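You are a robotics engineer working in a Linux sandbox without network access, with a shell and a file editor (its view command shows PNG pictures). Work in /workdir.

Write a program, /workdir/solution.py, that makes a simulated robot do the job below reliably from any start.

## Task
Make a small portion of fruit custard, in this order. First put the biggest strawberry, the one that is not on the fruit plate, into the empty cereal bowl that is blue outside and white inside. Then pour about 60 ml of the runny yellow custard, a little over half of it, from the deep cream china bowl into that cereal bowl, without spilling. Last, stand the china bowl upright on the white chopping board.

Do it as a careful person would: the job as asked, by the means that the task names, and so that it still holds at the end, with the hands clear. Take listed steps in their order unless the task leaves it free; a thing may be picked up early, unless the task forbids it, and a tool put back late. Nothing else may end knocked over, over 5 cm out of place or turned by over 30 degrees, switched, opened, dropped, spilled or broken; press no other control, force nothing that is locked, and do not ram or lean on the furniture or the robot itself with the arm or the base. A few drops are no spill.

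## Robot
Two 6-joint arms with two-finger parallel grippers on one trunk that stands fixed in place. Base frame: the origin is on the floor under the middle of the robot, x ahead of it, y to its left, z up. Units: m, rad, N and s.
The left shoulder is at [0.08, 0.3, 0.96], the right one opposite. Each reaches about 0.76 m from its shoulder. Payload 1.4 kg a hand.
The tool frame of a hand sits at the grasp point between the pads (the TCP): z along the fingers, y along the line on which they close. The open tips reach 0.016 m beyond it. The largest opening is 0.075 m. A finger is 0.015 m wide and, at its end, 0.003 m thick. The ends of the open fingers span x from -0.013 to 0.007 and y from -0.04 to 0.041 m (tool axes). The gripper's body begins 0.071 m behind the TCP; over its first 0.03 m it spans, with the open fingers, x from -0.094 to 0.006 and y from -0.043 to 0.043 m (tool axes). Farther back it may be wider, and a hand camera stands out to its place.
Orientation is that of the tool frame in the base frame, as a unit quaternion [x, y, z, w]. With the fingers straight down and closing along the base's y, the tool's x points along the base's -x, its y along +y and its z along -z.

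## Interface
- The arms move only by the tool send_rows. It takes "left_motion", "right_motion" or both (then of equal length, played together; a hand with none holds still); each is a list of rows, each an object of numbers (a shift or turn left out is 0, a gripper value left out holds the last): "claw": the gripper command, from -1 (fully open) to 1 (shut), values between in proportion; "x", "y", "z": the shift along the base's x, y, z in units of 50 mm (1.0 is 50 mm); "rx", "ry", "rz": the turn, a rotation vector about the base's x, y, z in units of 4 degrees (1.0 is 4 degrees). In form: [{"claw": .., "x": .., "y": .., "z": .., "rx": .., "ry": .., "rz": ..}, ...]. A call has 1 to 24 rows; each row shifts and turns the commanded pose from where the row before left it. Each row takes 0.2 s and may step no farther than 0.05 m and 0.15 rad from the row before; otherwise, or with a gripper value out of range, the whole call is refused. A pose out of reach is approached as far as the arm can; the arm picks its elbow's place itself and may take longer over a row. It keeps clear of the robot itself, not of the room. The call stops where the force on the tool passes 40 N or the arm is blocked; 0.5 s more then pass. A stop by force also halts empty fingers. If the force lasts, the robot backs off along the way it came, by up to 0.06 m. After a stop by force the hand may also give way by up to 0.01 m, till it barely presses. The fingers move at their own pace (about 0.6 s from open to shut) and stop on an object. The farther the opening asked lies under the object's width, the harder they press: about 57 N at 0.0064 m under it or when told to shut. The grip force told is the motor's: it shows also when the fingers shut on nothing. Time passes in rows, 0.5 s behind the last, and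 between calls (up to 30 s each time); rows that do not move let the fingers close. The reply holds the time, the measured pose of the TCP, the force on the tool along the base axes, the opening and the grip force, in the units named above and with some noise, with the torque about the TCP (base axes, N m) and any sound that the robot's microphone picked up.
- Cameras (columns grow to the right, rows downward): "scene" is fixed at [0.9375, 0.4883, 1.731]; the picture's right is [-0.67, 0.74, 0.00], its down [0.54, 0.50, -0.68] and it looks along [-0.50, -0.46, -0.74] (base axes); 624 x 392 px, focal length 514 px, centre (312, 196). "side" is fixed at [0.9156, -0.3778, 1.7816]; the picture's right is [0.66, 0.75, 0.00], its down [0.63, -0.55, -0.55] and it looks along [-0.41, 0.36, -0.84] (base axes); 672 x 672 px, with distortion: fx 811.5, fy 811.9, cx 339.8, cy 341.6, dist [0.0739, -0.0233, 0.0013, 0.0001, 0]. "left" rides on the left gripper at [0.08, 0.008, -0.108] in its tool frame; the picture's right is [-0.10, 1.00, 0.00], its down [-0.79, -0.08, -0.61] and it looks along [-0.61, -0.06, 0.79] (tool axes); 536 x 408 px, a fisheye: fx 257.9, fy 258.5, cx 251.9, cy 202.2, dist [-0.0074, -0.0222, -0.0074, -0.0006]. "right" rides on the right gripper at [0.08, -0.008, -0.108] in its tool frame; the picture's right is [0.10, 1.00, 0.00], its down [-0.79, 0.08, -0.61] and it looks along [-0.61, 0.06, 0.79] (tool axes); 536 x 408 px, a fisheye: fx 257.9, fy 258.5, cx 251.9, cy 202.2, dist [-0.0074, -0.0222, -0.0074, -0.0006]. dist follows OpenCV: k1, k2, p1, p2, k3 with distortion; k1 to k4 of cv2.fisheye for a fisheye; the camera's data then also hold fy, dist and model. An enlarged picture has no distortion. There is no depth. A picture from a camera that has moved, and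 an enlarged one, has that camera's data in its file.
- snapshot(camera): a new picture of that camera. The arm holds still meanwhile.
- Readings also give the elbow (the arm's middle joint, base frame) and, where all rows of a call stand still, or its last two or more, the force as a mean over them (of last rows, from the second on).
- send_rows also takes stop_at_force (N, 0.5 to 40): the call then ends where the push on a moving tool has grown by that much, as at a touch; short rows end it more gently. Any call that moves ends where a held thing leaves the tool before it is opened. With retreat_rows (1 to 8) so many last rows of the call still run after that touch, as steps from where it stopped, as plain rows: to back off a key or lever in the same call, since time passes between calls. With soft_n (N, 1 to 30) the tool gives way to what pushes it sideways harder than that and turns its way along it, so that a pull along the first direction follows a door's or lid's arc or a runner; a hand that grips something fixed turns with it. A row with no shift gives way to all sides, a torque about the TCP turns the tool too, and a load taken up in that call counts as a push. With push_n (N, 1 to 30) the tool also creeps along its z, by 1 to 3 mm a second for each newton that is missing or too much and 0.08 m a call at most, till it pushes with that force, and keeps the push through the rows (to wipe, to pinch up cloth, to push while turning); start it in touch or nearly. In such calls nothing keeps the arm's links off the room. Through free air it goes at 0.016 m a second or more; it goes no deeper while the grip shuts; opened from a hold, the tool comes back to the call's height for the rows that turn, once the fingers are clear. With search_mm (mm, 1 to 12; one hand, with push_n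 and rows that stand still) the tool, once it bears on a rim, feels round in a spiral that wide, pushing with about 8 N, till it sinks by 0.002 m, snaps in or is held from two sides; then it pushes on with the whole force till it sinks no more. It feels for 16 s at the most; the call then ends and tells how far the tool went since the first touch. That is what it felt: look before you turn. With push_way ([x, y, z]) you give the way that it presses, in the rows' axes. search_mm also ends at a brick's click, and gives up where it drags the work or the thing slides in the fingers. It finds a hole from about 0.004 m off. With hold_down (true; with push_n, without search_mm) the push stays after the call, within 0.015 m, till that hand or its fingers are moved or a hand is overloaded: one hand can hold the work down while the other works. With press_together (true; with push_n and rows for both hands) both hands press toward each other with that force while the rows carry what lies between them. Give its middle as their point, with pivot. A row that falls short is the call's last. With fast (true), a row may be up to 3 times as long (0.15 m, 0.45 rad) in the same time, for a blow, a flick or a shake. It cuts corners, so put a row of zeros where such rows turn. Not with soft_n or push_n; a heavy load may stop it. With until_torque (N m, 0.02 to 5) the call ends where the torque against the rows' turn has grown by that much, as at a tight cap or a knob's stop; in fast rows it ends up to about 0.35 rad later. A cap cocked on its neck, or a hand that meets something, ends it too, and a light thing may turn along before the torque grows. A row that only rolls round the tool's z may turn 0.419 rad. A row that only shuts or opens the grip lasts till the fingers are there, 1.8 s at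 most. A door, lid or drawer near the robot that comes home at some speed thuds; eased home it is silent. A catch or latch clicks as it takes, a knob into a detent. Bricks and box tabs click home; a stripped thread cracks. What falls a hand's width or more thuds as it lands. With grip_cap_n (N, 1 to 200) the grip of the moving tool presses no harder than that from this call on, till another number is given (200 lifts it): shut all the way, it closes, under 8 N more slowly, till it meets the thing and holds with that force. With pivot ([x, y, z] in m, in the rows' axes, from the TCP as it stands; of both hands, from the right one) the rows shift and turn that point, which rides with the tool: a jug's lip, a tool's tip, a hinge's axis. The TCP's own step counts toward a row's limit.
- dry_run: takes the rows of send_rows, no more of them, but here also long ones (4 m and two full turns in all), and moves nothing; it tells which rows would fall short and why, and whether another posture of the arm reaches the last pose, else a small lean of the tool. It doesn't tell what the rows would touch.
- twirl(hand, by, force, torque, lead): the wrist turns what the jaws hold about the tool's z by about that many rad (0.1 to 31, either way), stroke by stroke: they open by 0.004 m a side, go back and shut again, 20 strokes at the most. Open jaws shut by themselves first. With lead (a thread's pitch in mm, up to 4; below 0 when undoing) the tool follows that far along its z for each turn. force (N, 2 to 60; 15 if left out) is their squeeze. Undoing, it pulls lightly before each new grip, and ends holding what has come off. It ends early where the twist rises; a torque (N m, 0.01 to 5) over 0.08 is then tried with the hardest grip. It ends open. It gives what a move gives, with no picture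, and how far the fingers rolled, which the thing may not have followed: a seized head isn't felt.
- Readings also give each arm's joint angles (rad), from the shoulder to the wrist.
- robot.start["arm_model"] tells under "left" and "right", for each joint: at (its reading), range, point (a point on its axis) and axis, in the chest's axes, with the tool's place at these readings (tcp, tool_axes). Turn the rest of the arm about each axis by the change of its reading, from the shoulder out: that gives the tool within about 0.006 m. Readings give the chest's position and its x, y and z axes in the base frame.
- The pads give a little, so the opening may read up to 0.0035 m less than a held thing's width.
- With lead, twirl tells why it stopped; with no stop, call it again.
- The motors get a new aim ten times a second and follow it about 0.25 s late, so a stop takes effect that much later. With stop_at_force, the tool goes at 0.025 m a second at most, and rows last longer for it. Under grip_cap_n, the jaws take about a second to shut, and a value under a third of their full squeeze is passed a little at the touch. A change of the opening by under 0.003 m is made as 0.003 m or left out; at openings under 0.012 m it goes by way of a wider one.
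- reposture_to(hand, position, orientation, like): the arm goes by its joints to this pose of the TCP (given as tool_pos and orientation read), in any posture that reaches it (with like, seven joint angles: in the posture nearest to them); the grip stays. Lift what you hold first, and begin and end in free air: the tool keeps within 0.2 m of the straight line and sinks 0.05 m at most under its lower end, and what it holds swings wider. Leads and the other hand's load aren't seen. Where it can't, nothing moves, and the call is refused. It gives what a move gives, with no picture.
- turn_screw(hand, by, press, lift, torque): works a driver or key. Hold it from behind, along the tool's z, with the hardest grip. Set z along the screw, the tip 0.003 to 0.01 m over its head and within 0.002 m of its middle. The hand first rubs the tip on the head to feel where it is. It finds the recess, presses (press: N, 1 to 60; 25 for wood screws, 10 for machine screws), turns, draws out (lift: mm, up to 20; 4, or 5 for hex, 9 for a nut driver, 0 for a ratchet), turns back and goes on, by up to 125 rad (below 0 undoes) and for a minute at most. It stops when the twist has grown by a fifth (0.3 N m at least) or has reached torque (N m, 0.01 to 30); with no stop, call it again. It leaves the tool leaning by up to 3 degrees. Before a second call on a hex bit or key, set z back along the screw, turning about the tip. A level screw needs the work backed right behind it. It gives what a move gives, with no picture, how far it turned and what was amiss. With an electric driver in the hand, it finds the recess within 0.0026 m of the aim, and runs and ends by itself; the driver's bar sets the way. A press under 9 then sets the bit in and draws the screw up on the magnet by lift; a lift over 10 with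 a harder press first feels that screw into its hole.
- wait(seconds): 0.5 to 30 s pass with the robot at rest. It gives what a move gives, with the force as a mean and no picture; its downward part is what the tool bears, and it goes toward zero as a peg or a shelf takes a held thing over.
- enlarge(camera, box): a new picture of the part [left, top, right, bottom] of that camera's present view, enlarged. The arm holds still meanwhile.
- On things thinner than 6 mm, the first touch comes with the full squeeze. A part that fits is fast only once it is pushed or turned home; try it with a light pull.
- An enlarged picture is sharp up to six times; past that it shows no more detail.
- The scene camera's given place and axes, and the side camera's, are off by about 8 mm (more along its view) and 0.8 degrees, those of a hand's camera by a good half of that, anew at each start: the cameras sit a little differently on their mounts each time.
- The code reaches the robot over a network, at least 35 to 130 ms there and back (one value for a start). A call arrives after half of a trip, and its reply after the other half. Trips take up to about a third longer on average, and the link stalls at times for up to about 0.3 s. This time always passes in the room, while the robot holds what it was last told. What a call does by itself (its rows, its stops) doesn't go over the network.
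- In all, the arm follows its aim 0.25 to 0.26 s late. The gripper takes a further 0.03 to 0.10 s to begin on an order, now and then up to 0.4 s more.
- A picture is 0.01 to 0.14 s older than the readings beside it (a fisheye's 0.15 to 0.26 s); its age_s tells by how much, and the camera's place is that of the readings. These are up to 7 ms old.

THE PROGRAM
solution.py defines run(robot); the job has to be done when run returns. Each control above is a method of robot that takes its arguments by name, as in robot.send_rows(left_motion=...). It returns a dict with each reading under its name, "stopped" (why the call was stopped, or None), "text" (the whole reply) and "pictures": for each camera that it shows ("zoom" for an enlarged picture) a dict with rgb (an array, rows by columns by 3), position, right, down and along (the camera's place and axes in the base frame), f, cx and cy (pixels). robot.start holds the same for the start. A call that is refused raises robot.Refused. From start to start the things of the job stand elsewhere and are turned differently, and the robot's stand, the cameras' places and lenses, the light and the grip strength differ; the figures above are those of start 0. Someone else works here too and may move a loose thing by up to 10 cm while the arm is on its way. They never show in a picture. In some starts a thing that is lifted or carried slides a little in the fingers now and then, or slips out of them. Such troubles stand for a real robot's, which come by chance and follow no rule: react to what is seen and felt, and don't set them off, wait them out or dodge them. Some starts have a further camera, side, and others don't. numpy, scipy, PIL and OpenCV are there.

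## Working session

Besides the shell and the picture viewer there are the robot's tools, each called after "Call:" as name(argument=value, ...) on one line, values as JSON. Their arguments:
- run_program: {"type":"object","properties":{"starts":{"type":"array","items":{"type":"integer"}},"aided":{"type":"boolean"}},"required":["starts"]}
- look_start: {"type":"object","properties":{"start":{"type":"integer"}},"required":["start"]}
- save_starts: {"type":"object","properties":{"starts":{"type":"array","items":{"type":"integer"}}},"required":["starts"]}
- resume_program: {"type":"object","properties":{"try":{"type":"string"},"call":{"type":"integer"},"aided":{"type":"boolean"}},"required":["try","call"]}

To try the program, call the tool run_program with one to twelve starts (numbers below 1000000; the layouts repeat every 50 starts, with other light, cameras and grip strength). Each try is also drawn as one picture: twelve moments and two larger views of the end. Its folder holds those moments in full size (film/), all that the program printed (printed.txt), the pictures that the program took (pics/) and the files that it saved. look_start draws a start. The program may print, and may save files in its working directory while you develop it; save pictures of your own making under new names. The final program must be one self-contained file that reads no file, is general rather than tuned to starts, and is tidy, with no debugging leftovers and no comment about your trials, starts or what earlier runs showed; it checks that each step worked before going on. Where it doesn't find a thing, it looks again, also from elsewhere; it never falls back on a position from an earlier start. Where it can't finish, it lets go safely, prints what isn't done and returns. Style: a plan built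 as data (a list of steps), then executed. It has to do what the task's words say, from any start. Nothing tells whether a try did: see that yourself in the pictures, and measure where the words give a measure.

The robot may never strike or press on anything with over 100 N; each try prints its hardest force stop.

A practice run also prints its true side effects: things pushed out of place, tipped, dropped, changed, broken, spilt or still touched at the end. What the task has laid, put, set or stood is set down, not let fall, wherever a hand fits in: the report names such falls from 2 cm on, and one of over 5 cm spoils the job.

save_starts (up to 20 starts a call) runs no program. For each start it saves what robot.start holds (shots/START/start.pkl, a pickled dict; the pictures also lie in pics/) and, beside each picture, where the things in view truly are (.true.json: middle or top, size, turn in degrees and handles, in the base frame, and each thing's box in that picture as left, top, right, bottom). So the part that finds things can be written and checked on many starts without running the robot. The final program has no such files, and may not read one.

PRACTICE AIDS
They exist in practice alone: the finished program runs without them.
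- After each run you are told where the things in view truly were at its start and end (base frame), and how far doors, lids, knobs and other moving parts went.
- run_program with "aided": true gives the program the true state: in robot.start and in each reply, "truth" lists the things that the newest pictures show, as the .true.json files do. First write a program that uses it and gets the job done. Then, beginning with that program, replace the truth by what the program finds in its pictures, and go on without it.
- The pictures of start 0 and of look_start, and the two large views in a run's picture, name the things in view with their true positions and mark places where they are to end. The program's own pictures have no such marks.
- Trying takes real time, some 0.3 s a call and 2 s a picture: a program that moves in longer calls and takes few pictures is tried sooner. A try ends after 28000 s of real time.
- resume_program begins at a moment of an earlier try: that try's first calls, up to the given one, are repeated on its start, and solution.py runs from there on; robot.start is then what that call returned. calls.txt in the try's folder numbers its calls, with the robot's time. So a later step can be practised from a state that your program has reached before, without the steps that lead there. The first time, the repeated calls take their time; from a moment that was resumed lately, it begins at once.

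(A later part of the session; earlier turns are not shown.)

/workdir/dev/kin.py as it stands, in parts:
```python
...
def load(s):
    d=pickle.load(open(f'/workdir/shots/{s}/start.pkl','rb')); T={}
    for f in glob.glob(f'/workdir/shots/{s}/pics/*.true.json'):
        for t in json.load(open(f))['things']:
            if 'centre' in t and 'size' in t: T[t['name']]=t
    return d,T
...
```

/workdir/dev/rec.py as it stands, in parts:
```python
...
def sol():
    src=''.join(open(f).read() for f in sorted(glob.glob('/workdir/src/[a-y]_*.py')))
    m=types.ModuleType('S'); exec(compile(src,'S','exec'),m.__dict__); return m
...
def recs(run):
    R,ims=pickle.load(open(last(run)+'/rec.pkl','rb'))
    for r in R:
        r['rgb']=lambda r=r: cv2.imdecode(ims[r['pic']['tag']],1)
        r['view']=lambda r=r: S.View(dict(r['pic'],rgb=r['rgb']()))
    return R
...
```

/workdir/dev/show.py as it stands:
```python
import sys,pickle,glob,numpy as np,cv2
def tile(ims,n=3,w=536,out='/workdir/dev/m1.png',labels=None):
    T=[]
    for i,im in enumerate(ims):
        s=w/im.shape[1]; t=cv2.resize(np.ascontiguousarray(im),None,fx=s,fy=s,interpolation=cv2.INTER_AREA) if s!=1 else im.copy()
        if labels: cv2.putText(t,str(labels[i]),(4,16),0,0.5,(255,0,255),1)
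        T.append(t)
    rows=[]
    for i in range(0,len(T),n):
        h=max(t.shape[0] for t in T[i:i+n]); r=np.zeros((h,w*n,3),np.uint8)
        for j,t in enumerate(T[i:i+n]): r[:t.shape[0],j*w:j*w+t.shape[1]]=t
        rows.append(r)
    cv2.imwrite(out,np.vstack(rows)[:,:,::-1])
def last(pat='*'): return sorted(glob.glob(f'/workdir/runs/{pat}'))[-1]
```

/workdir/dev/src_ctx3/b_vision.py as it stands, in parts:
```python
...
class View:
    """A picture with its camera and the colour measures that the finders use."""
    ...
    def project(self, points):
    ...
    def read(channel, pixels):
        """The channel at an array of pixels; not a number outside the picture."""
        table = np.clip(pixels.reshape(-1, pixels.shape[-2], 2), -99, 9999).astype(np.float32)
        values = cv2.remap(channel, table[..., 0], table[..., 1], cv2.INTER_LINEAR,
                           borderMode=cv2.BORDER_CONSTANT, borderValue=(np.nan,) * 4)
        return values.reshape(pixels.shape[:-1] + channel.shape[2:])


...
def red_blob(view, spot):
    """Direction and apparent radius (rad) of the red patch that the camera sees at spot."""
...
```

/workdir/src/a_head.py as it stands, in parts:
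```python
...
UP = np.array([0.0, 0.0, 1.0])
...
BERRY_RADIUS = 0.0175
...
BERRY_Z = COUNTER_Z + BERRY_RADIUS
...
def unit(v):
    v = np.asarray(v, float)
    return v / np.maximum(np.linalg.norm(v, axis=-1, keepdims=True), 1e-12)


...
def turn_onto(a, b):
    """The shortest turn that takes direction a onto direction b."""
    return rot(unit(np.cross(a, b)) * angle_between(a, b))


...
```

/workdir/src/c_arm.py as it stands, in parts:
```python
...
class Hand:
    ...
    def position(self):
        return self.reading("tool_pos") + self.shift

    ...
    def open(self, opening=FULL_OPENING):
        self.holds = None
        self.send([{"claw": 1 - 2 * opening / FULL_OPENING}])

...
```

```bash
cd /workdir/runs; grep -E "tip|gauge|aim|WIDTH" 021_start18/log.txt | cut -c1-220 | sed -n 1,60p; echo; grep -E "tip|gauge|aim|WIDTH" 021_start17/log.txt | cut -c1-220
```

```text
  24.1    WIDTH call 19 send_rows 0.0339 -> 0.0122 [0.4686, 0.0589, 0.9647]
  25.3    WIDTH call 20 send_rows 0.0122 -> 0.0 [0.4668, 0.0582, 1.0158]
 100.9    WIDTH call 80 send_rows 0.038 -> 0.0069 [0.5346, -0.3111, 0.9278]
 120.6   aim (calls 89-99) grip [4.6 49.9 3.0] [-0.757  0.294 -0.584] target [617.4 -2.5 968.0] yaw 57 lip 45 lean [-1.7 -1.6  2.2] TRUE cereal bowl [603.0 3.0 934.0] tilt 0
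 126.1   gauge (calls 100-103) CUSTARD 110.8 POURED 0.0
 130.6   tip (calls 104-106) to 20.0 read 18.6 TRUE china [647.0 -45.0 1002.0] tilt 18
 133.8    WIDTH call 108 send_rows 0.0068 -> 0.0059 [0.6471, -0.0883, 1.0375]
 133.8   tip (calls 107-108) to 37.9 read 25.9 TRUE china [651.0 -46.0 1015.0] tilt 28
 135.3   tip (calls 109-109) to 15.2 read 15.1 TRUE china [644.0 -44.0 1030.0] tilt 18
 140.2   tip (calls 111-112) to 0.0 read 0.5 TRUE china [632.0 -52.0 1011.0] tilt 3
 147.2   aim (calls 113-126) grip [6.4 49.3 4.3] [-0.706  0.302 -0.641] target [614.2 -6.2 968.0] yaw 51 lip 45 lean [-1.7 -1.6  2.2] TRUE cereal bowl [603.0 3.0 934.0] tilt 0
 152.7   gauge (calls 127-130) CUSTARD 106.6 POURED 4.2
 157.5   tip (calls 131-133) to 20.0 read 18.5 TRUE china [643.0 -52.0 1004.0] tilt 18
 165.4   tip (calls 134-138) to 37.9 read 36.7 TRUE china [638.0 -50.0 1026.0] tilt 36
 172.5   tip (calls 143-143) to 25.9 read 27.1 TRUE china [638.0 -51.0 1033.0] tilt 26
 179.0   tip (calls 145-147) to 0.0 read 1.0 TRUE china [628.0 -59.0 1011.0] tilt 1
 181.5   aim (calls 148-154) grip [6.5 49.2 4.4] [-0.709  0.308 -0.635] target [614.3 -6.4 968.0] yaw 51 lip 45 lean [-1.7 -1.6  2.2] TRUE cereal bowl [603.0 3.0 934.0] tilt 0
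 187.1   gauge (calls 155-158) CUSTARD 60.6 POURED 50.2
 191.8   tip (calls 159-161) to 20.0 read 19.5 TRUE china [643.0 -53.0 1010.0] tilt 19
 201.3   tip (calls 162-167) to 40.8 read 40.7 TRUE china [639.0 -51.0 1027.0] tilt 41
 208.3   tip (calls 172-172) to 28.8 read 29.9 TRUE china [638.0 -51.0 1035.0] tilt 31
 214.6   tip (calls 174-176) to 0.0 read 0.9 TRUE china [628.0 -61.0 1011.0] tilt 3
 217.9   aim (calls 177-184) grip [6.8 49.1 4.7] [-0.674  0.31  -0.67 ] target [614.5 -8.6 968.0] yaw 51 lip 45 lean [-1.7 -1.6  2.2] TRUE cereal bowl [603.0 3.0 934.0] tilt 0
 223.4   gauge (calls 185-188) CUSTARD 41.5 POURED 69.3
 233.1    WIDTH call 194 send_rows 0.0055 -> 0.0049 [0.4781, 0.1025, 1.0373]
 243.7    WIDTH call 203 send_rows 0.0049 -> 0.035 [0.5115, 0.1429, 0.9506]

  69.6    WIDTH call 53 send_rows 0.0367 -> 0.0074 [0.5485, -0.3833, 0.9504]
  86.2    WIDTH call 64 send_rows 0.0074 -> 0.007 [0.6379, -0.1819, 1.0364]
  90.1   aim (calls 62-73) grip [4.5 49.9 3.0] [-0.749  0.269 -0.605] target [619.3 -70.1 968.0] yaw 63 lip 45 lean [-0.4  3.8 -0.5] TRUE cereal bowl [611.0 -72.0 934.0] tilt 0
  95.6   gauge (calls 74-77) CUSTARD 104.2 POURED 0.0
 100.2   tip (calls 78-80) to 20.0 read 19.1 TRUE china [661.0 -124.0 999.0] tilt 20
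 106.5    WIDTH call 84 send_rows 0.007 -> 0.0066 [0.6446, -0.1512, 1.0719]
 106.5   tip (calls 81-84) to 39.8 read 34.9 TRUE china [661.0 -122.0 1019.0] tilt 37
 108.0   tip (calls 85-85) to 23.8 read 24.7 TRUE china [653.0 -121.0 1032.0] tilt 26
 113.3   tip (calls 87-88) to 0.0 read 1.1 TRUE china [635.0 -127.0 1020.0] tilt 2
 114.8   aim (calls 89-94) grip [4.2 50.1 2.7] [-0.748  0.279 -0.602] target [619.0 -69.0 968.0] yaw 63 lip 45 lean [-0.4  3.8 -0.5] TRUE cereal bowl [611.0 -72.0 934.0] tilt 0
 120.2   gauge (calls 95-98) CUSTARD 67.2 POURED 37.1
 124.7   tip (calls 99-101) to 20.0 read 18.6 TRUE china [661.0 -123.0 997.0] tilt 20
 132.5   tip (calls 102-106) to 39.8 read 38.4 TRUE china [660.0 -120.0 1018.0] tilt 40
 139.6   tip (calls 111-111) to 27.8 read 29.3 TRUE china [658.0 -119.0 1026.0] tilt 31
 145.8   tip (calls 113-115) to 0.0 read 1.9 TRUE china [640.0 -126.0 1017.0] tilt 3
 147.4   aim (calls 116-121) grip [3.9 50.1 2.5] [-0.751  0.27  -0.603] target [620.1 -72.0 968.0] yaw 63 lip 45 lean [-0.4  3.8 -0.5] TRUE cereal bowl [611.0 -72.0 934.0] tilt 0
 153.0   gauge (calls 122-125) CUSTARD 36.9 POURED 67.4
 163.1    WIDTH call 131 send_rows 0.0066 -> 0.0062 [0.5426, 0.0515, 1.0435]
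 174.3    WIDTH call 141 send_rows 0.0062 -> 0.0363 [0.5848, 0.0842, 0.9718]
```

```bash
cd /workdir/runs; sed -n 1,75p 021_start18/log.txt | cut -c1-200
```

```text
   0.0 STEP find the things call 0
   0.0      find_board 001_scene [584.0 292.0 912.0] tilt 90.0 sup 0.78 err [15.0 3.0 0.0] truetilt 0
   0.0      find_board 002_side [572.0 292.0 912.0] tilt 90.0 sup 1.18 err [3.0 3.0 0.0] truetilt 0
   0.0      find_berry 001_scene [497.4 83.2 918.0] tilt 0.0 sup 1.00 err [21.4 9.2 0.0] truetilt 0
   0.0      find_berry 002_side [478.5 77.0 918.2] tilt 0.0 sup 1.00 err [2.5 3.0 0.2] truetilt 0
   0.0      find_cereal 001_scene [608.4 1.2 954.6] tilt 1.6 sup 1.00 err [5.4 -1.8 -13.4] truetilt 0
   0.0      find_cereal 002_side [607.4 1.8 979.8] tilt 0.6 sup 1.00 err [4.4 -1.2 11.8] truetilt 0
   0.0      find_china 001_scene [566.9 -259.2 947.7] tilt 1.3 sup 1.00 err [14.9 9.8 -3.3] truetilt 0
   0.0      find_china 002_side [556.3 -268.2 965.0] tilt 1.4 sup 1.00 err [4.3 0.8 14.0] truetilt 0
   0.0 STEP result True
   0.0 STEP put the strawberry into the cereal bowl call 2
   0.0   before open [396.4 -302.5 885.2] w 0.0750  TRUE big straw [476.0 74.0 918.0] tilt 0  TRUE china [552.0 -269.0 926.0] tilt 0  TRUE cereal bowl [603.0 3.0 934.0] tilt 0
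   3.0     berry_grip_pose [485.4 78.2 920.3] pitch 45 roll 0 rel [-2.1 -1.9 2.8]
   8.5   swing (calls 5-5) right at [483.4 74.9 1007.1] dq [-0.   -0.01  0.01  0.   -0.    0.  ]
   9.2   settle (calls 6-6) right to [485.4 78.2 1005.3] miss [1.2 0.0 2.6] [ 0.4 -0.5 -0.2] elbow 1.01
   9.2      find_berry 007_right [474.9 65.1 918.6] tilt 0.0 sup 1.00 err [-1.1 -8.9 0.6] truetilt 0
   9.2   level_by (calls 8-7) right lean [0. 0. 0.] shift [0.0 0.0 -1.1]
   9.2     berry_grip_pose [472.9 63.4 920.6] pitch 40 roll 0 rel [-1.9 -1.7 3.1]
  11.3   settle (calls 8-8) right to [472.9 63.4 960.6] miss [1.0 0.8 -3.4] [-0.4  0.1  0. ] elbow 1.15
  11.3      find_berry 009_right [471.4 60.9 917.1] tilt 0.0 sup 1.00 err [-4.6 -13.1 -0.9] truetilt 0
  11.3   level_by (calls 10-9) right lean [ 0.  0. -0.] shift [0.0 0.0 -0.7]
  11.3     berry_grip_pose [469.4 59.2 920.6] pitch 40 roll 0 rel [-1.9 -1.7 3.1]
  13.3   settle (calls 10-11) right to [469.4 59.2 960.6] miss [-0.4 0.4 -1.0] [-0.1  0.2  0.1] elbow 1.20
  18.7   settle (calls 15-17) right to [469.4 59.2 928.6] miss [0.2 0.1 2.2] [ 0.2 -0.2 -0.1] elbow 1.32 trail [1.5 1.0 7.4] [-0.0 0.4 4.6]
  18.7   come_down (calls 12-17) miss [0.2 0.1 10.2]
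  22.3   shut (calls 18-18) right at [469.5 59.0 928.0] width 0.0339 force 9.6 TRUE big straw [476.0 74.0 918.0] tilt 1 TRUE china [552.0 -269.0 926.0] tilt 0
  24.1    WIDTH call 19 send_rows 0.0339 -> 0.0122 [0.4686, 0.0589, 0.9647]
  24.1    ! call 19 stopped in row 5 (right hand): the held thing left the tool; the commanded pose is now the measured one ['stopped in row 5 (right hand): the held thing left the tool; the commanded
  25.3    WIDTH call 20 send_rows 0.0122 -> 0.0 [0.4668, 0.0582, 1.0158]
  28.5   swing (calls 21-21) right at [373.6 -301.2 1025.3] dq [ 0.01  0.03 -0.02 -0.01  0.01  0.01]
  36.2   shut (calls 23-23) left at [396.3 302.9 1008.4] width 0.0000 force 0.1 TRUE big straw [476.0 74.0 918.0] tilt 0 TRUE china [552.0 -269.0 926.0] tilt 0
  40.7   swing (calls 24-24) left at [618.1 118.1 1163.3] dq [-0.   -0.01  0.   -0.    0.01 -0.  ]
  40.7      find_cereal 025_left [606.4 2.9 967.6] tilt 1.6 sup 0.99 err [3.4 -0.1 -0.4] truetilt 0
  40.7   level_by (calls 26-25) left lean [-0.3  0.8 -1.4] shift [0.0 0.0 -2.5]
  40.7      fit_cereal 026_left [603.1 -1.8 965.7] tilt 0.4 sup 0.94 err [0.1 -4.8 -2.3] truetilt 0
  40.7      berry_in 026_left False
  42.1   swing (calls 27-27) right at [365.5 -302.8 1028.4] dq [-0.  0.  0.  0.  0.  0.]
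  42.1      find_berry 028_scene [497.4 83.7 918.0] tilt 0.0 sup 1.00 err [21.4 9.7 0.0] truetilt 0
  42.1      find_berry 029_side [477.7 77.5 918.1] tilt 0.0 sup 1.00 err [1.7 3.5 0.1] truetilt 0
  42.1      find_cereal 028_scene [608.7 1.6 955.0] tilt 1.5 sup 1.00 err [5.7 -1.4 -13.0] truetilt 0
  42.1      find_cereal 029_side [607.4 1.8 979.8] tilt 0.6 sup 1.00 err [4.4 -1.2 11.8] truetilt 0
  42.1      find_china 028_scene [566.0 -260.8 946.4] tilt 1.3 sup 1.00 err [14.0 8.2 -4.6] truetilt 0
  42.1      find_china 029_side [555.6 -268.2 963.1] tilt 0.8 sup 1.00 err [3.6 0.8 12.1] truetilt 0
  42.1   before open [365.5 -302.8 1028.4] w 0.0000  TRUE big straw [476.0 74.0 918.0] tilt 0  TRUE china [552.0 -269.0 926.0] tilt 0  TRUE cereal bowl [603.0 3.0 934.0] tilt 0
  44.8     berry_grip_pose [485.1 78.6 920.3] pitch 45 roll 0 rel [-2.1 -1.9 2.8]
  48.2   swing (calls 31-31) right at [483.4 75.5 1011.0] dq [-0.   -0.02  0.02 -0.   -0.01 -0.  ]
  49.1   settle (calls 32-32) right to [485.1 78.6 1005.3] miss [0.5 0.4 -0.7] [0.  0.1 0.2] elbow 1.00
  49.1      find_berry 033_right [476.6 67.7 915.1] tilt 0.0 sup 1.00 err [0.6 -6.3 -2.9] truetilt 0
  49.1   level_by (calls 34-33) right lean [0. 0. 0.] shift [0.0 0.0 1.7]
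  49.1     berry_grip_pose [474.7 66.0 920.6] pitch 40 roll 0 rel [-1.9 -1.7 3.1]
  50.9   settle (calls 34-34) right to [474.7 66.0 960.6] miss [-0.3 2.7 -1.1] [ 0.1 -0.1 -0.1] elbow 1.15
  50.9      find_berry 035_right [479.2 70.8 909.6] tilt 0.0 sup 1.00 err [3.2 -3.2 -8.4] truetilt 0
  50.9   level_by (calls 36-35) right lean [ 0. -0. -0.] shift [0.0 0.0 9.6]
  50.9     berry_grip_pose [477.3 69.1 920.6] pitch 40 roll 0 rel [-1.9 -1.7 3.1]
  53.4   settle (calls 36-38) right to [477.3 69.1 960.6] miss [-0.7 0.1 -2.0] [-0.1  0.3  0. ] elbow 1.15 trail [-1.4 -0.2 5.0] [-1.4 0.1 -2.7]
  56.5   settle (calls 41-41) right to [477.3 69.1 920.6] miss [1.2 0.8 1.6] [ 0.3 -0.6  0.1] elbow 1.29
  56.5   come_down (calls 39-41) miss [1.2 0.8 1.6]
  60.3   shut (calls 42-42) right at [479.2 69.9 922.2] width 0.0371 force 5.1 TRUE big straw [474.0 76.0 918.0] tilt 0 TRUE china [552.0 -269.0 926.0] tilt 0
  62.3     berry_release_pose [628.5 18.8 941.9] pitch 50 roll 0 rel [18.3 10.2 -26.1]
  65.2   swing (calls 45-45) right at [582.8 -3.9 1028.6] dq [ 0.01  0.01 -0.01  0.01  0.    0.  ]
  66.8   settle (calls 46-47) right to [584.8 -5.7 1033.0] miss [1.3 0.7 -2.4] [-0.1 -0.  -0. ] elbow 0.82
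  66.8      find_cereal 048_right [606.8 -2.2 975.0] tilt 1.4 sup 0.81 err [3.8 -5.2 7.0] truetilt 0
  66.8   level_by (calls 49-48) right lean [-0.5 -1.2  0.6] shift [0.0 0.0 2.3]
  66.8     berry_release_pose [625.8 9.0 941.9] pitch 50 roll 0 rel [18.4 10.0 -26.1]
  70.4   settle (calls 49-51) right to [581.8 -15.0 1033.0] miss [0.3 -0.4 2.8] [ 0.2 -0.3  0.1] elbow 0.79 trail [0.4 -0.7 -5.5] [0.3 -1.7 4.4]
  76.8   settle (calls 54-56) right to [625.8 9.0 941.9] miss [1.2 0.3 1.6] [ 0.  -0.1 -0.2] elbow 0.68 trail [0.2 -0.6 -6.7] [-1.1 -0.8 -9.2]
  76.8   come_down (calls 52-56) miss [1.2 0.3 1.6]
  76.8   before open [627.0 9.3 943.5] w 0.0371  TRUE big straw [623.0 15.0 944.0] tilt 8  TRUE china [552.0 -269.0 926.0] tilt 0  TRUE cereal bowl [603.0 3.0 934.0] tilt 0
  77.6    MOVED big straw [-32.0 -25.0 -24.0] call 57 send_rows hand [0.6276, 0.0093, 0.9428]
  83.7   swing (calls 60-60) right at [368.8 -301.9 1044.4] dq [ 0.   -0.   -0.04  0.02 -0.    0.  ]
  83.7      find_cereal 061_scene [608.7 1.7 954.9] tilt 1.7 sup 1.00 err [5.7 -1.3 -13.1] truetilt 0
  83.7      find_cereal 062_side [607.5 1.8 979.9] tilt 0.6 sup 1.00 err [4.5 -1.2 11.9] truetilt 0
  85.3   swing (calls 63-63) right at [362.7 -302.9 1033.7] dq [-0.   -0.   -0.    0.02 -0.    0.  ]
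  85.3      find_cereal 064_left [603.0 0.3 968.3] tilt 0.2 sup 0.99 err [0.0 -2.7 0.3] truetilt 0
  85.3   level_by (calls 65-64) left lean [-0.4  0.8 -1.6] shift [0.0 0.0 -3.1]
```

```bash
cd /workdir/runs/021_start18; ls . pics | head -60; sed -n 8,22p calls.txt | cut -c1-260
```

```text
.:
calls.txt
film
film.png
log.txt
pics
printed.txt
rec.pkl
solution.py

pics:
000_left.json
000_left.png
000_right.json
000_right.png
000_scene.json
000_scene.png
000_side.json
000_side.png
001_scene.json
001_scene.png
002_side.json
002_side.png
008_right.json
008_right.png
010_right.json
010_right.png
030_left.json
030_left.png
031_zoom.json
031_zoom.png
034_scene.json
034_scene.png
035_side.json
035_side.png
040_right.json
040_right.png
042_right.json
042_right.png
058_right.json
058_right.png
073_scene.json
073_scene.png
074_side.json
074_side.png
076_left.json
076_left.png
077_zoom.json
077_zoom.png
079_scene.json
079_scene.png
080_side.json
080_side.png
085_right.json
085_right.png
088_right.json
088_right.png
105_left.json
105_left.png
106_zoom.json
8 11.3 s send_rows
9 11.4 s snapshot
10 12.3 s send_rows
11 13.3 s send_rows
12 14.9 s send_rows
13 15.6 s send_rows
14 16.4 s send_rows
15 17.2 s send_rows
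16 17.9 s send_rows
17 18.7 s send_rows
18 22.3 s send_rows
19 24.1 s send_rows
20 25.3 s send_rows
21 28.5 s send_rows
22 30.4 s send_rows
```

```bash
cd /workdir/runs/021_start18; python -c "
from PIL import Image
ims=[Image.open('pics/%s_right.png'%n) for n in ('008','010','040','042')]
W,H=ims[0].size
m=Image.new('RGB',(2*W,2*H))
for i,im in enumerate(ims): m.paste(im,((i%2)*W,(i//2)*H))
m.save('/workdir/dev/m1.png')"
```

```text
(no output)
```

View /workdir/dev/m1.png

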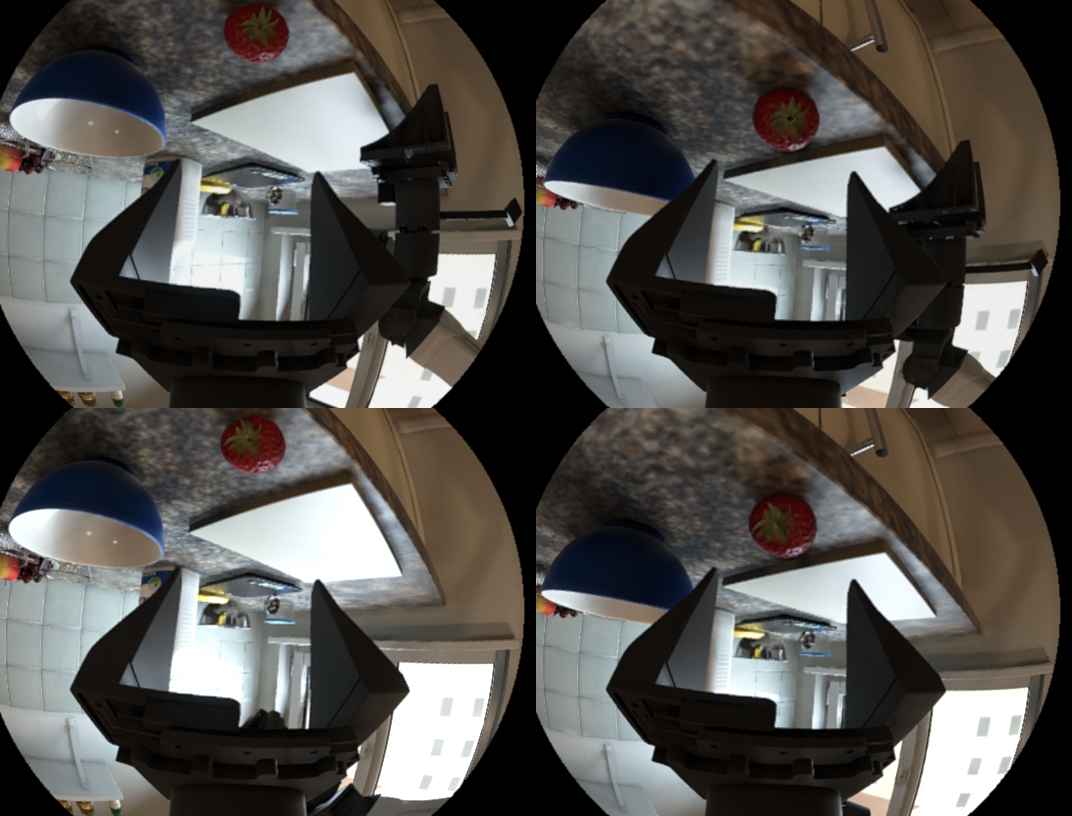

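```bash
cd /workdir/dev; cat rec.py; cat > t30.py <<'EOF'
import sys, glob, pickle
sys.path.insert(0,'/workdir/dev')
src=''.join(open(f).read() for f in sorted(glob.glob('/workdir/src/[a-y]_*.py')))
exec(src)
np.set_printoptions(suppress=True, linewidth=200, precision=1)
tiles=[]
for d in sorted(sum([glob.glob('/workdir/runs/%s*'%a) for a in sys.argv[1:]],[])):
    try: REC, ims = pickle.load(open(d+'/rec.pkl','rb'))
    except Exception: continue
    for r in REC:
        if r['f']=='find_berry' and r['pic']['tag'].endswith('right') and r['out']:
            pic=dict(r['pic']); pic['rgb']=cv2.imdecode(ims[pic['tag']],-1)
            v=View(pic); spot=np.array(r['out'][0])
            ray,rad=red_blob(v,spot)
            bs=BERRY_RADIUS/np.sin(rad); bh=(BERRY_Z-v.position[2])/ray[2]
            print(d[-12:],pic['tag'],'by size %.1f by height %.1f diff %.1f'%(bs*1e3,bh*1e3,(bs-bh)*1e3),'ray',ray.round(2))
            sight = spot - v.position
            steps = np.linspace(-1, 1, 121) * 2.6 * BERRY_RADIUS / np.linalg.norm(sight)
            frame = turn_onto(UP, unit(sight))
            rays = np.stack(np.meshgrid(steps, steps, [1.0]), axis=-1)[:, :, 0] @ frame.T
            px=v.project(v.position + rays)
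            red = np.nan_to_num(v.read(v.red, px))
            mask = (red > 0.62 * np.percentile(red[45:76, 45:76], 85)) & (red > 0.25)
            mask = cv2.morphologyEx(mask.astype(np.uint8), cv2.MORPH_OPEN, np.ones((5, 5), np.uint8))
            c = cv2.convexHull(max(cv2.findContours(mask, cv2.RETR_EXTERNAL, cv2.CHAIN_APPROX_NONE)[0],key=cv2.contourArea))
            im=np.clip(np.nan_to_num(v.read(pic['rgb'].astype(np.float32),px))*1.5,0,255).astype(np.uint8).copy()
            cv2.drawContours(im,[c],-1,(0,255,255),1)
            cv2.putText(im,'%s %s %.0f'%(d.split('start')[1],pic['tag'][:3],(bs-bh)*1e3),(2,12),0,0.4,(255,255,255))
            tiles.append(im)
n=8
while len(tiles)%n: tiles.append(np.zeros_like(tiles[0]))
m=np.vstack([np.hstack(tiles[i:i+n]) for i in range(0,len(tiles),n)])
cv2.imwrite('/workdir/dev/m1.png',cv2.resize(m,None,fx=1.3,fy=1.3)[...,::-1])
EOF
python t30.py 021 017
```

```text
import sys,pickle,glob,numpy as np,cv2,importlib.util,types
sys.path.insert(0,'/workdir/dev')
from show import tile,last
np.set_printoptions(suppress=True,linewidth=200,precision=3)
def sol():
    src=''.join(open(f).read() for f in sorted(glob.glob('/workdir/src/[a-y]_*.py')))
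    m=types.ModuleType('S'); exec(compile(src,'S','exec'),m.__dict__); return m
S=sol()
def recs(run):
    R,ims=pickle.load(open(last(run)+'/rec.pkl','rb'))
    for r in R:
        r['rgb']=lambda r=r: cv2.imdecode(ims[r['pic']['tag']],1)
        r['view']=lambda r=r: S.View(dict(r['pic'],rgb=r['rgb']()))
    return R
def draw(im,view,pts,col=(255,0,0)):
    for p in view.project(pts.reshape(-1,3)):
        if np.all(np.abs(p)<5000): cv2.circle(im,(int(p[0]*16),int(p[1]*16)),10,col,-1,cv2.LINE_AA,4)
    return im
def drawbowl(im,view,shape,b,col=(255,0,0),skin=False):
    A=S.turn_onto(S.UP,b.axis)
    return draw(im,view,b.place+(shape.skin if skin else S.circle(90)*shape.outside[0,0])@A.T,col)
/017_start10 007_right by size 190.3 by height 188.3 diff 1.9 ray [ 0.4  0.1 -0.9]
/017_start10 010_right by size 203.0 by height 200.6 diff 2.4 ray [ 0.5  0.1 -0.9]
/017_start10 013_right by size 172.6 by height 166.9 diff 5.7 ray [ 0.6  0.2 -0.8]
/017_start11 039_right by size 182.8 by height 187.7 diff -4.9 ray [ 0.6  0.2 -0.8]
/017_start11 042_right by size 157.9 by height 164.0 diff -6.1 ray [ 0.7  0.3 -0.6]
/017_start12 007_right by size 201.2 by height 208.4 diff -7.1 ray [ 0.5  0.2 -0.9]
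/017_start12 011_right by size 164.5 by height 169.6 diff -5.2 ray [ 0.6  0.1 -0.8]
/017_start13 008_right by size 199.3 by height 186.9 diff 12.4 ray [ 0.7  0.2 -0.7]
/017_start13 011_right by size 178.0 by height 164.9 diff 13.1 ray [ 0.8  0.2 -0.6]
/017_start14 007_right by size 216.3 by height 200.6 diff 15.7 ray [ 0.6  0.1 -0.8]
/017_start14 011_right by size 174.7 by height 169.1 diff 5.6 ray [ 0.7  0.1 -0.7]
s/017_start6 007_right by size 191.6 by height 187.2 diff 4.4 ray [ 0.6  0.2 -0.8]
s/017_start6 010_right by size 168.3 by height 157.1 diff 11.2 ray [ 0.7  0.3 -0.6]
s/017_start8 007_right by size 211.7 by height 216.1 diff -4.4 ray [ 0.5  0.2 -0.9]
s/017_start8 010_right by size 173.8 by height 172.1 diff 1.7 ray [ 0.6  0.3 -0.8]
s/017_start9 007_right by size 204.9 by height 189.0 diff 15.9 ray [ 0.6  0.2 -0.8]
s/017_start9 010_right by size 159.7 by height 154.2 diff 5.5 ray [ 0.7  0.3 -0.7]
/021_start15 027_right by size 187.1 by height 173.9 diff 13.2 ray [ 0.5  0.6 -0.7]
/021_start15 030_right by size 168.7 by height 147.9 diff 20.8 ray [ 0.6  0.6 -0.6]
/021_start16 007_right by size 195.2 by height 199.5 diff -4.3 ray [ 0.4  0.4 -0.8]
/021_start16 010_right by size 169.1 by height 171.6 diff -2.5 ray [ 0.5  0.5 -0.7]
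/021_start17 007_right by size 195.9 by height 204.0 diff -8.1 ray [ 0.5  0.2 -0.8]
/021_start17 010_right by size 154.6 by height 157.5 diff -2.9 ray [ 0.6  0.2 -0.8]
/021_start18 007_right by size 158.3 by height 160.1 diff -1.8 ray [ 0.5  0.5 -0.7]
/021_start18 009_right by size 148.1 by height 144.4 diff 3.7 ray [ 0.6  0.6 -0.5]
/021_start18 033_right by size 166.0 by height 158.4 diff 7.6 ray [ 0.5  0.5 -0.7]
/021_start18 035_right by size 163.9 by height 142.4 diff 21.5 ray [ 0.6  0.6 -0.5]
/021_start19 007_right by size 202.7 by height 196.6 diff 6.2 ray [ 0.5  0.3 -0.8]
/021_start19 010_right by size 172.2 by height 163.4 diff 8.8 ray [ 0.6  0.3 -0.7]
/021_start20 008_right by size 197.4 by height 215.2 diff -17.8 ray [ 0.6  0.5 -0.6]
/021_start20 011_right by size 174.5 by height 180.9 diff -6.5 ray [ 0.5  0.5 -0.7]
/021_start20 014_right by size 148.6 by height 158.4 diff -9.9 ray [ 0.7  0.6 -0.5]
/021_start21 007_right by size 206.7 by height 200.9 diff 5.7 ray [ 0.4  0.2 -0.9]
/021_start21 010_right by size 171.5 by height 168.0 diff 3.6 ray [ 0.6  0.2 -0.8]
/021_start22 007_right by size 187.1 by height 194.5 diff -7.4 ray [ 0.4  0.1 -0.9]
/021_start22 010_right by size 161.5 by height 163.5 diff -1.9 ray [ 0.5  0.2 -0.8]
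```

View /workdir/dev/m1.png

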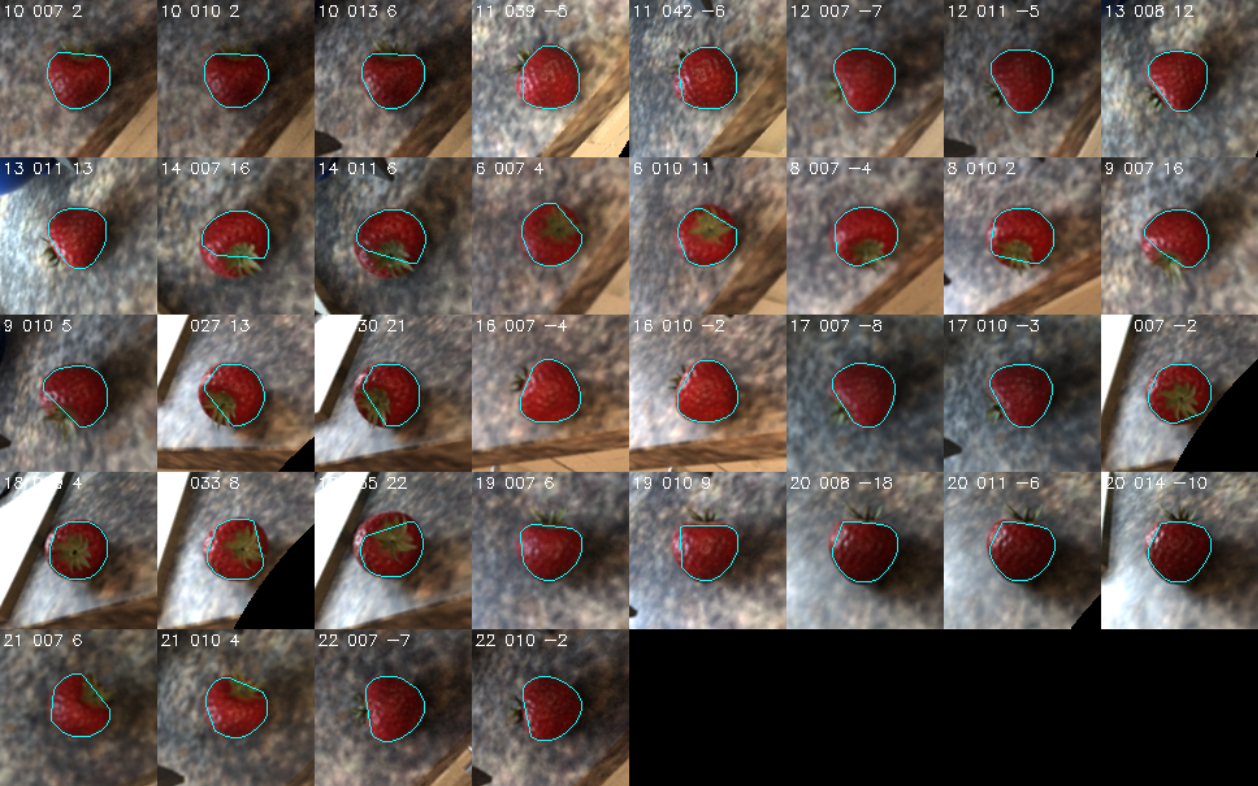

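```bash
cd /workdir/dev; cat > t31.py <<'EOF'
import sys, glob, pickle
src=''.join(open(f).read() for f in sorted(glob.glob('/workdir/src/[a-y]_*.py')))
exec(src)
np.set_printoptions(suppress=True, linewidth=200, precision=1)
def outline(red):
    mask = (red > 0.52 * np.percentile(red[45:76, 45:76], 85)) & (red > 0.25)
    core = cv2.morphologyEx((red > 0.62 * np.percentile(red[45:76, 45:76], 85)).astype(np.uint8)*mask, cv2.MORPH_OPEN, np.ones((5, 5), np.uint8))
    cs = cv2.findContours(core, cv2.RETR_EXTERNAL, cv2.CHAIN_APPROX_NONE)[0]
    c = max(cs,key=cv2.contourArea)
    mid, rad = cv2.minEnclosingCircle(c)
    pts = cv2.findNonZero(cv2.morphologyEx(mask.astype(np.uint8), cv2.MORPH_OPEN, np.ones((2, 2), np.uint8)))
    pts = pts[np.linalg.norm(pts[:,0]-mid,axis=1)<1.15*rad]
    return cv2.convexHull(pts)
tiles=[]
for d in sorted(sum([glob.glob('/workdir/runs/%s*'%a) for a in sys.argv[1:]],[])):
    try: REC, ims = pickle.load(open(d+'/rec.pkl','rb'))
    except Exception: continue
    for r in REC:
        if r['f']=='find_berry' and r['pic']['tag'].endswith('right') and r['out']:
            pic=dict(r['pic']); pic['rgb']=cv2.imdecode(ims[pic['tag']],-1)
            v=View(pic); spot=np.array(r['out'][0])
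            sight = spot - v.position
            steps = np.linspace(-1, 1, 121) * 2.6 * BERRY_RADIUS / np.linalg.norm(sight)
            frame = turn_onto(UP, unit(sight))
            rays = np.stack(np.meshgrid(steps, steps, [1.0]), axis=-1)[:, :, 0] @ frame.T
            px=v.project(v.position + rays)
            red = np.nan_to_num(v.read(v.red, px))
            c=outline(red)
            moments = cv2.moments(c)
            x, y = (np.interp(moments[m] / moments["m00"], np.arange(121), steps) for m in ("m10", "m01"))
            ray,rad=unit(frame @ [x, y, 1]), np.sqrt(moments["m00"] / np.pi) * (steps[1] - steps[0])
            bs=BERRY_RADIUS/np.sin(rad); bh=(BERRY_Z-v.position[2])/ray[2]
            print(d[-12:],pic['tag'],'by size %.1f by height %.1f diff %.1f'%(bs*1e3,bh*1e3,(bs-bh)*1e3),'ray',ray.round(2))
            im=np.clip(np.nan_to_num(v.read(pic['rgb'].astype(np.float32),px))*1.5,0,255).astype(np.uint8).copy()
            cv2.drawContours(im,[c],-1,(0,255,255),1)
            cv2.putText(im,'%s %s %.0f'%(d.split('start')[1],pic['tag'][:3],(bs-bh)*1e3),(2,12),0,0.4,(255,255,255))
            tiles.append(im)
n=8
while len(tiles)%n: tiles.append(np.zeros_like(tiles[0]))
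m=np.vstack([np.hstack(tiles[i:i+n]) for i in range(0,len(tiles),n)])
cv2.imwrite('/workdir/dev/m1.png',cv2.resize(m,None,fx=1.3,fy=1.3)[...,::-1])
EOF
python t31.py 021 017 | awk '{print $1,$2,$5,$8,$10}' | column -c 200
```

```text
bash: column: command not found
```

View /workdir/dev/m1.png

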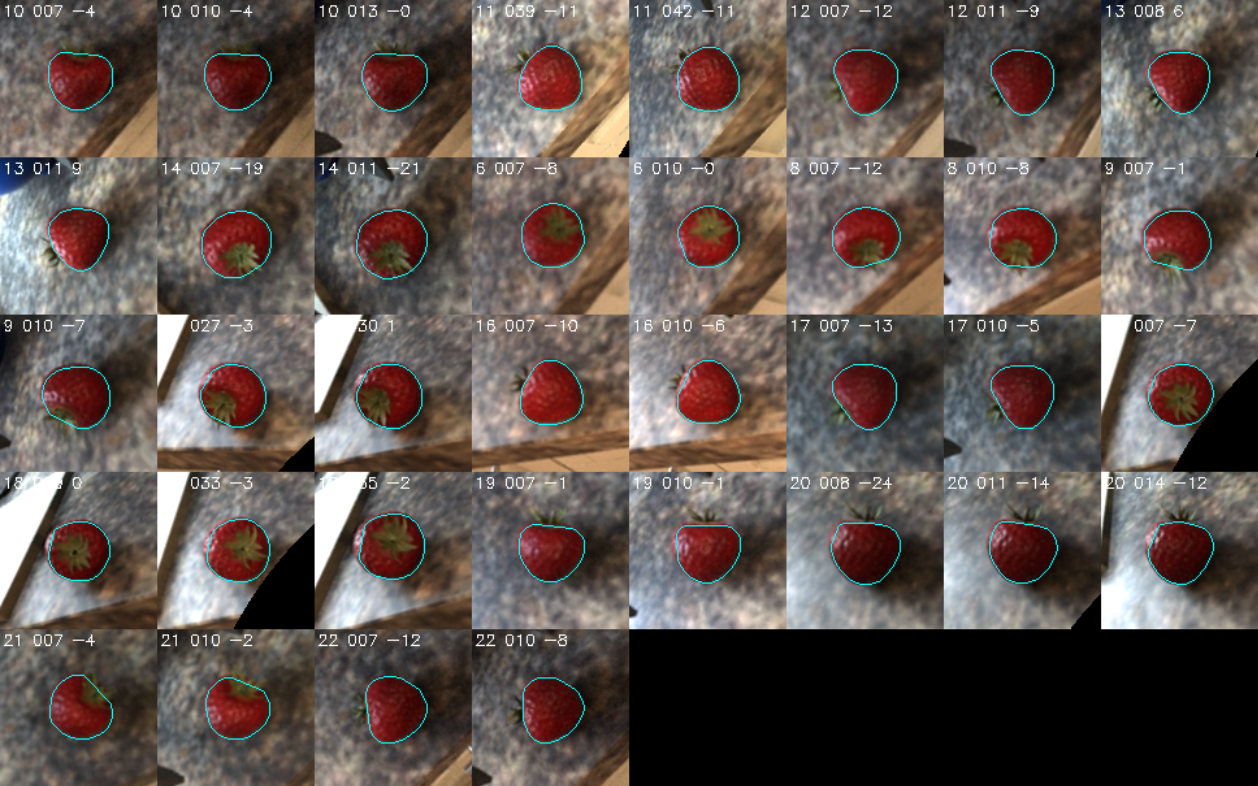

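```bash
cd /workdir/dev; python t31.py 021 017 > /tmp/t31.txt; python - <<'EOF'
import re,glob,numpy as np,json
rows={}
for l in open('/tmp/t31.txt'):
    m=re.search(r'(\d+_start\d+) (\d+)_right by size ([\d.]+) by height ([\d.]+).*ray \[(.*)\]',l)
    rows.setdefault(m[1],[]).append((m[2],float(m[3]),float(m[4]),float(m[5].split()[-1])))
X=[]
for k,v in rows.items():
    L=open('/workdir/runs/%s/log.txt'%k).read().split('\n')
    sh=0;out=[];later=[]
    for i,l in enumerate(L):
        for tag,bs,bh,rz in v:
            if 'find_berry %s_right'%tag in l: out.append(sh+(bs*0.0182/0.0175-bh)*-rz)
        m=re.search(r'level_by.*right lean.*shift \[0.0 0.0 (.*)\]',l)
        if m:
            sh=float(m[1])
            if 'find_berry' not in L[i-1]: later.append(sh)
    print(k,np.round(out,1),'bowls',later[:5]); X.append((out[-1],np.mean(later)))
X=np.array(X);print(np.corrcoef(X.T)[0,1],X.mean(0),X.std(0),(X[:,0]-X[:,1]).std())
EOF
python - <<'EOF'
import json
for t in json.load(open('/workdir/shots/3/pics/000_scene.true.json')) if True else []:
    if 'straw' in str(t): print(t)
EOF
```

```text
017_start10 [3.5 3.9 6.3] bowls [17.2, 22.5, 23.8]
017_start11 [-0.7 -1.8] bowls [1.8, 0.2, -1.7, 3.4, 2.9]
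017_start12 [-3.4 -4.1] bowls [-5.3, -5.9, -6.9]
017_start13 [ 9.5 13.5] bowls [12.1, 17.0, 16.3]
017_start14 [-9.1 -7.2] bowls [-3.7, -2.9, -2.2]
017_start6 [-0.6  4.1] bowls [9.7, 13.1, 12.6, 12.7, 12.8]
017_start8 [-3.8 -2.3] bowls [-3.4, -3.9, -2.7]
017_start9 [4.8 5. ] bowls [4.0, 7.1, 7.0, 7.0, 7.2]
021_start15 [-14.7  -9.7] bowls [-17.8, -17.6, -20.5, -15.5, -13.5]
021_start16 [-2.4 -1.2] bowls [3.2, 5.3, 0.2]
021_start17 [-4.1 -1.2] bowls [-15.9, -15.7, -15.1]
021_start18 [-0.6  2.   1.6  3.7] bowls [2.3, 6.0, 7.4]
021_start19 [5.4 6.4] bowls [-1.6, -1.9, -2.7]
021_start20 [-10.  -10.5 -10.9] bowls [-18.9, -25.0, -25.2]
021_start21 [3.9 4.5] bowls [11.0, 12.7, 11.3]
021_start22 [-4.6 -3.6] bowls [0.5, 2.4, 2.6]
0.8055612831039313 [0.0867     0.60265625] [ 6.33305657 11.66326979] 7.558787799776115
```

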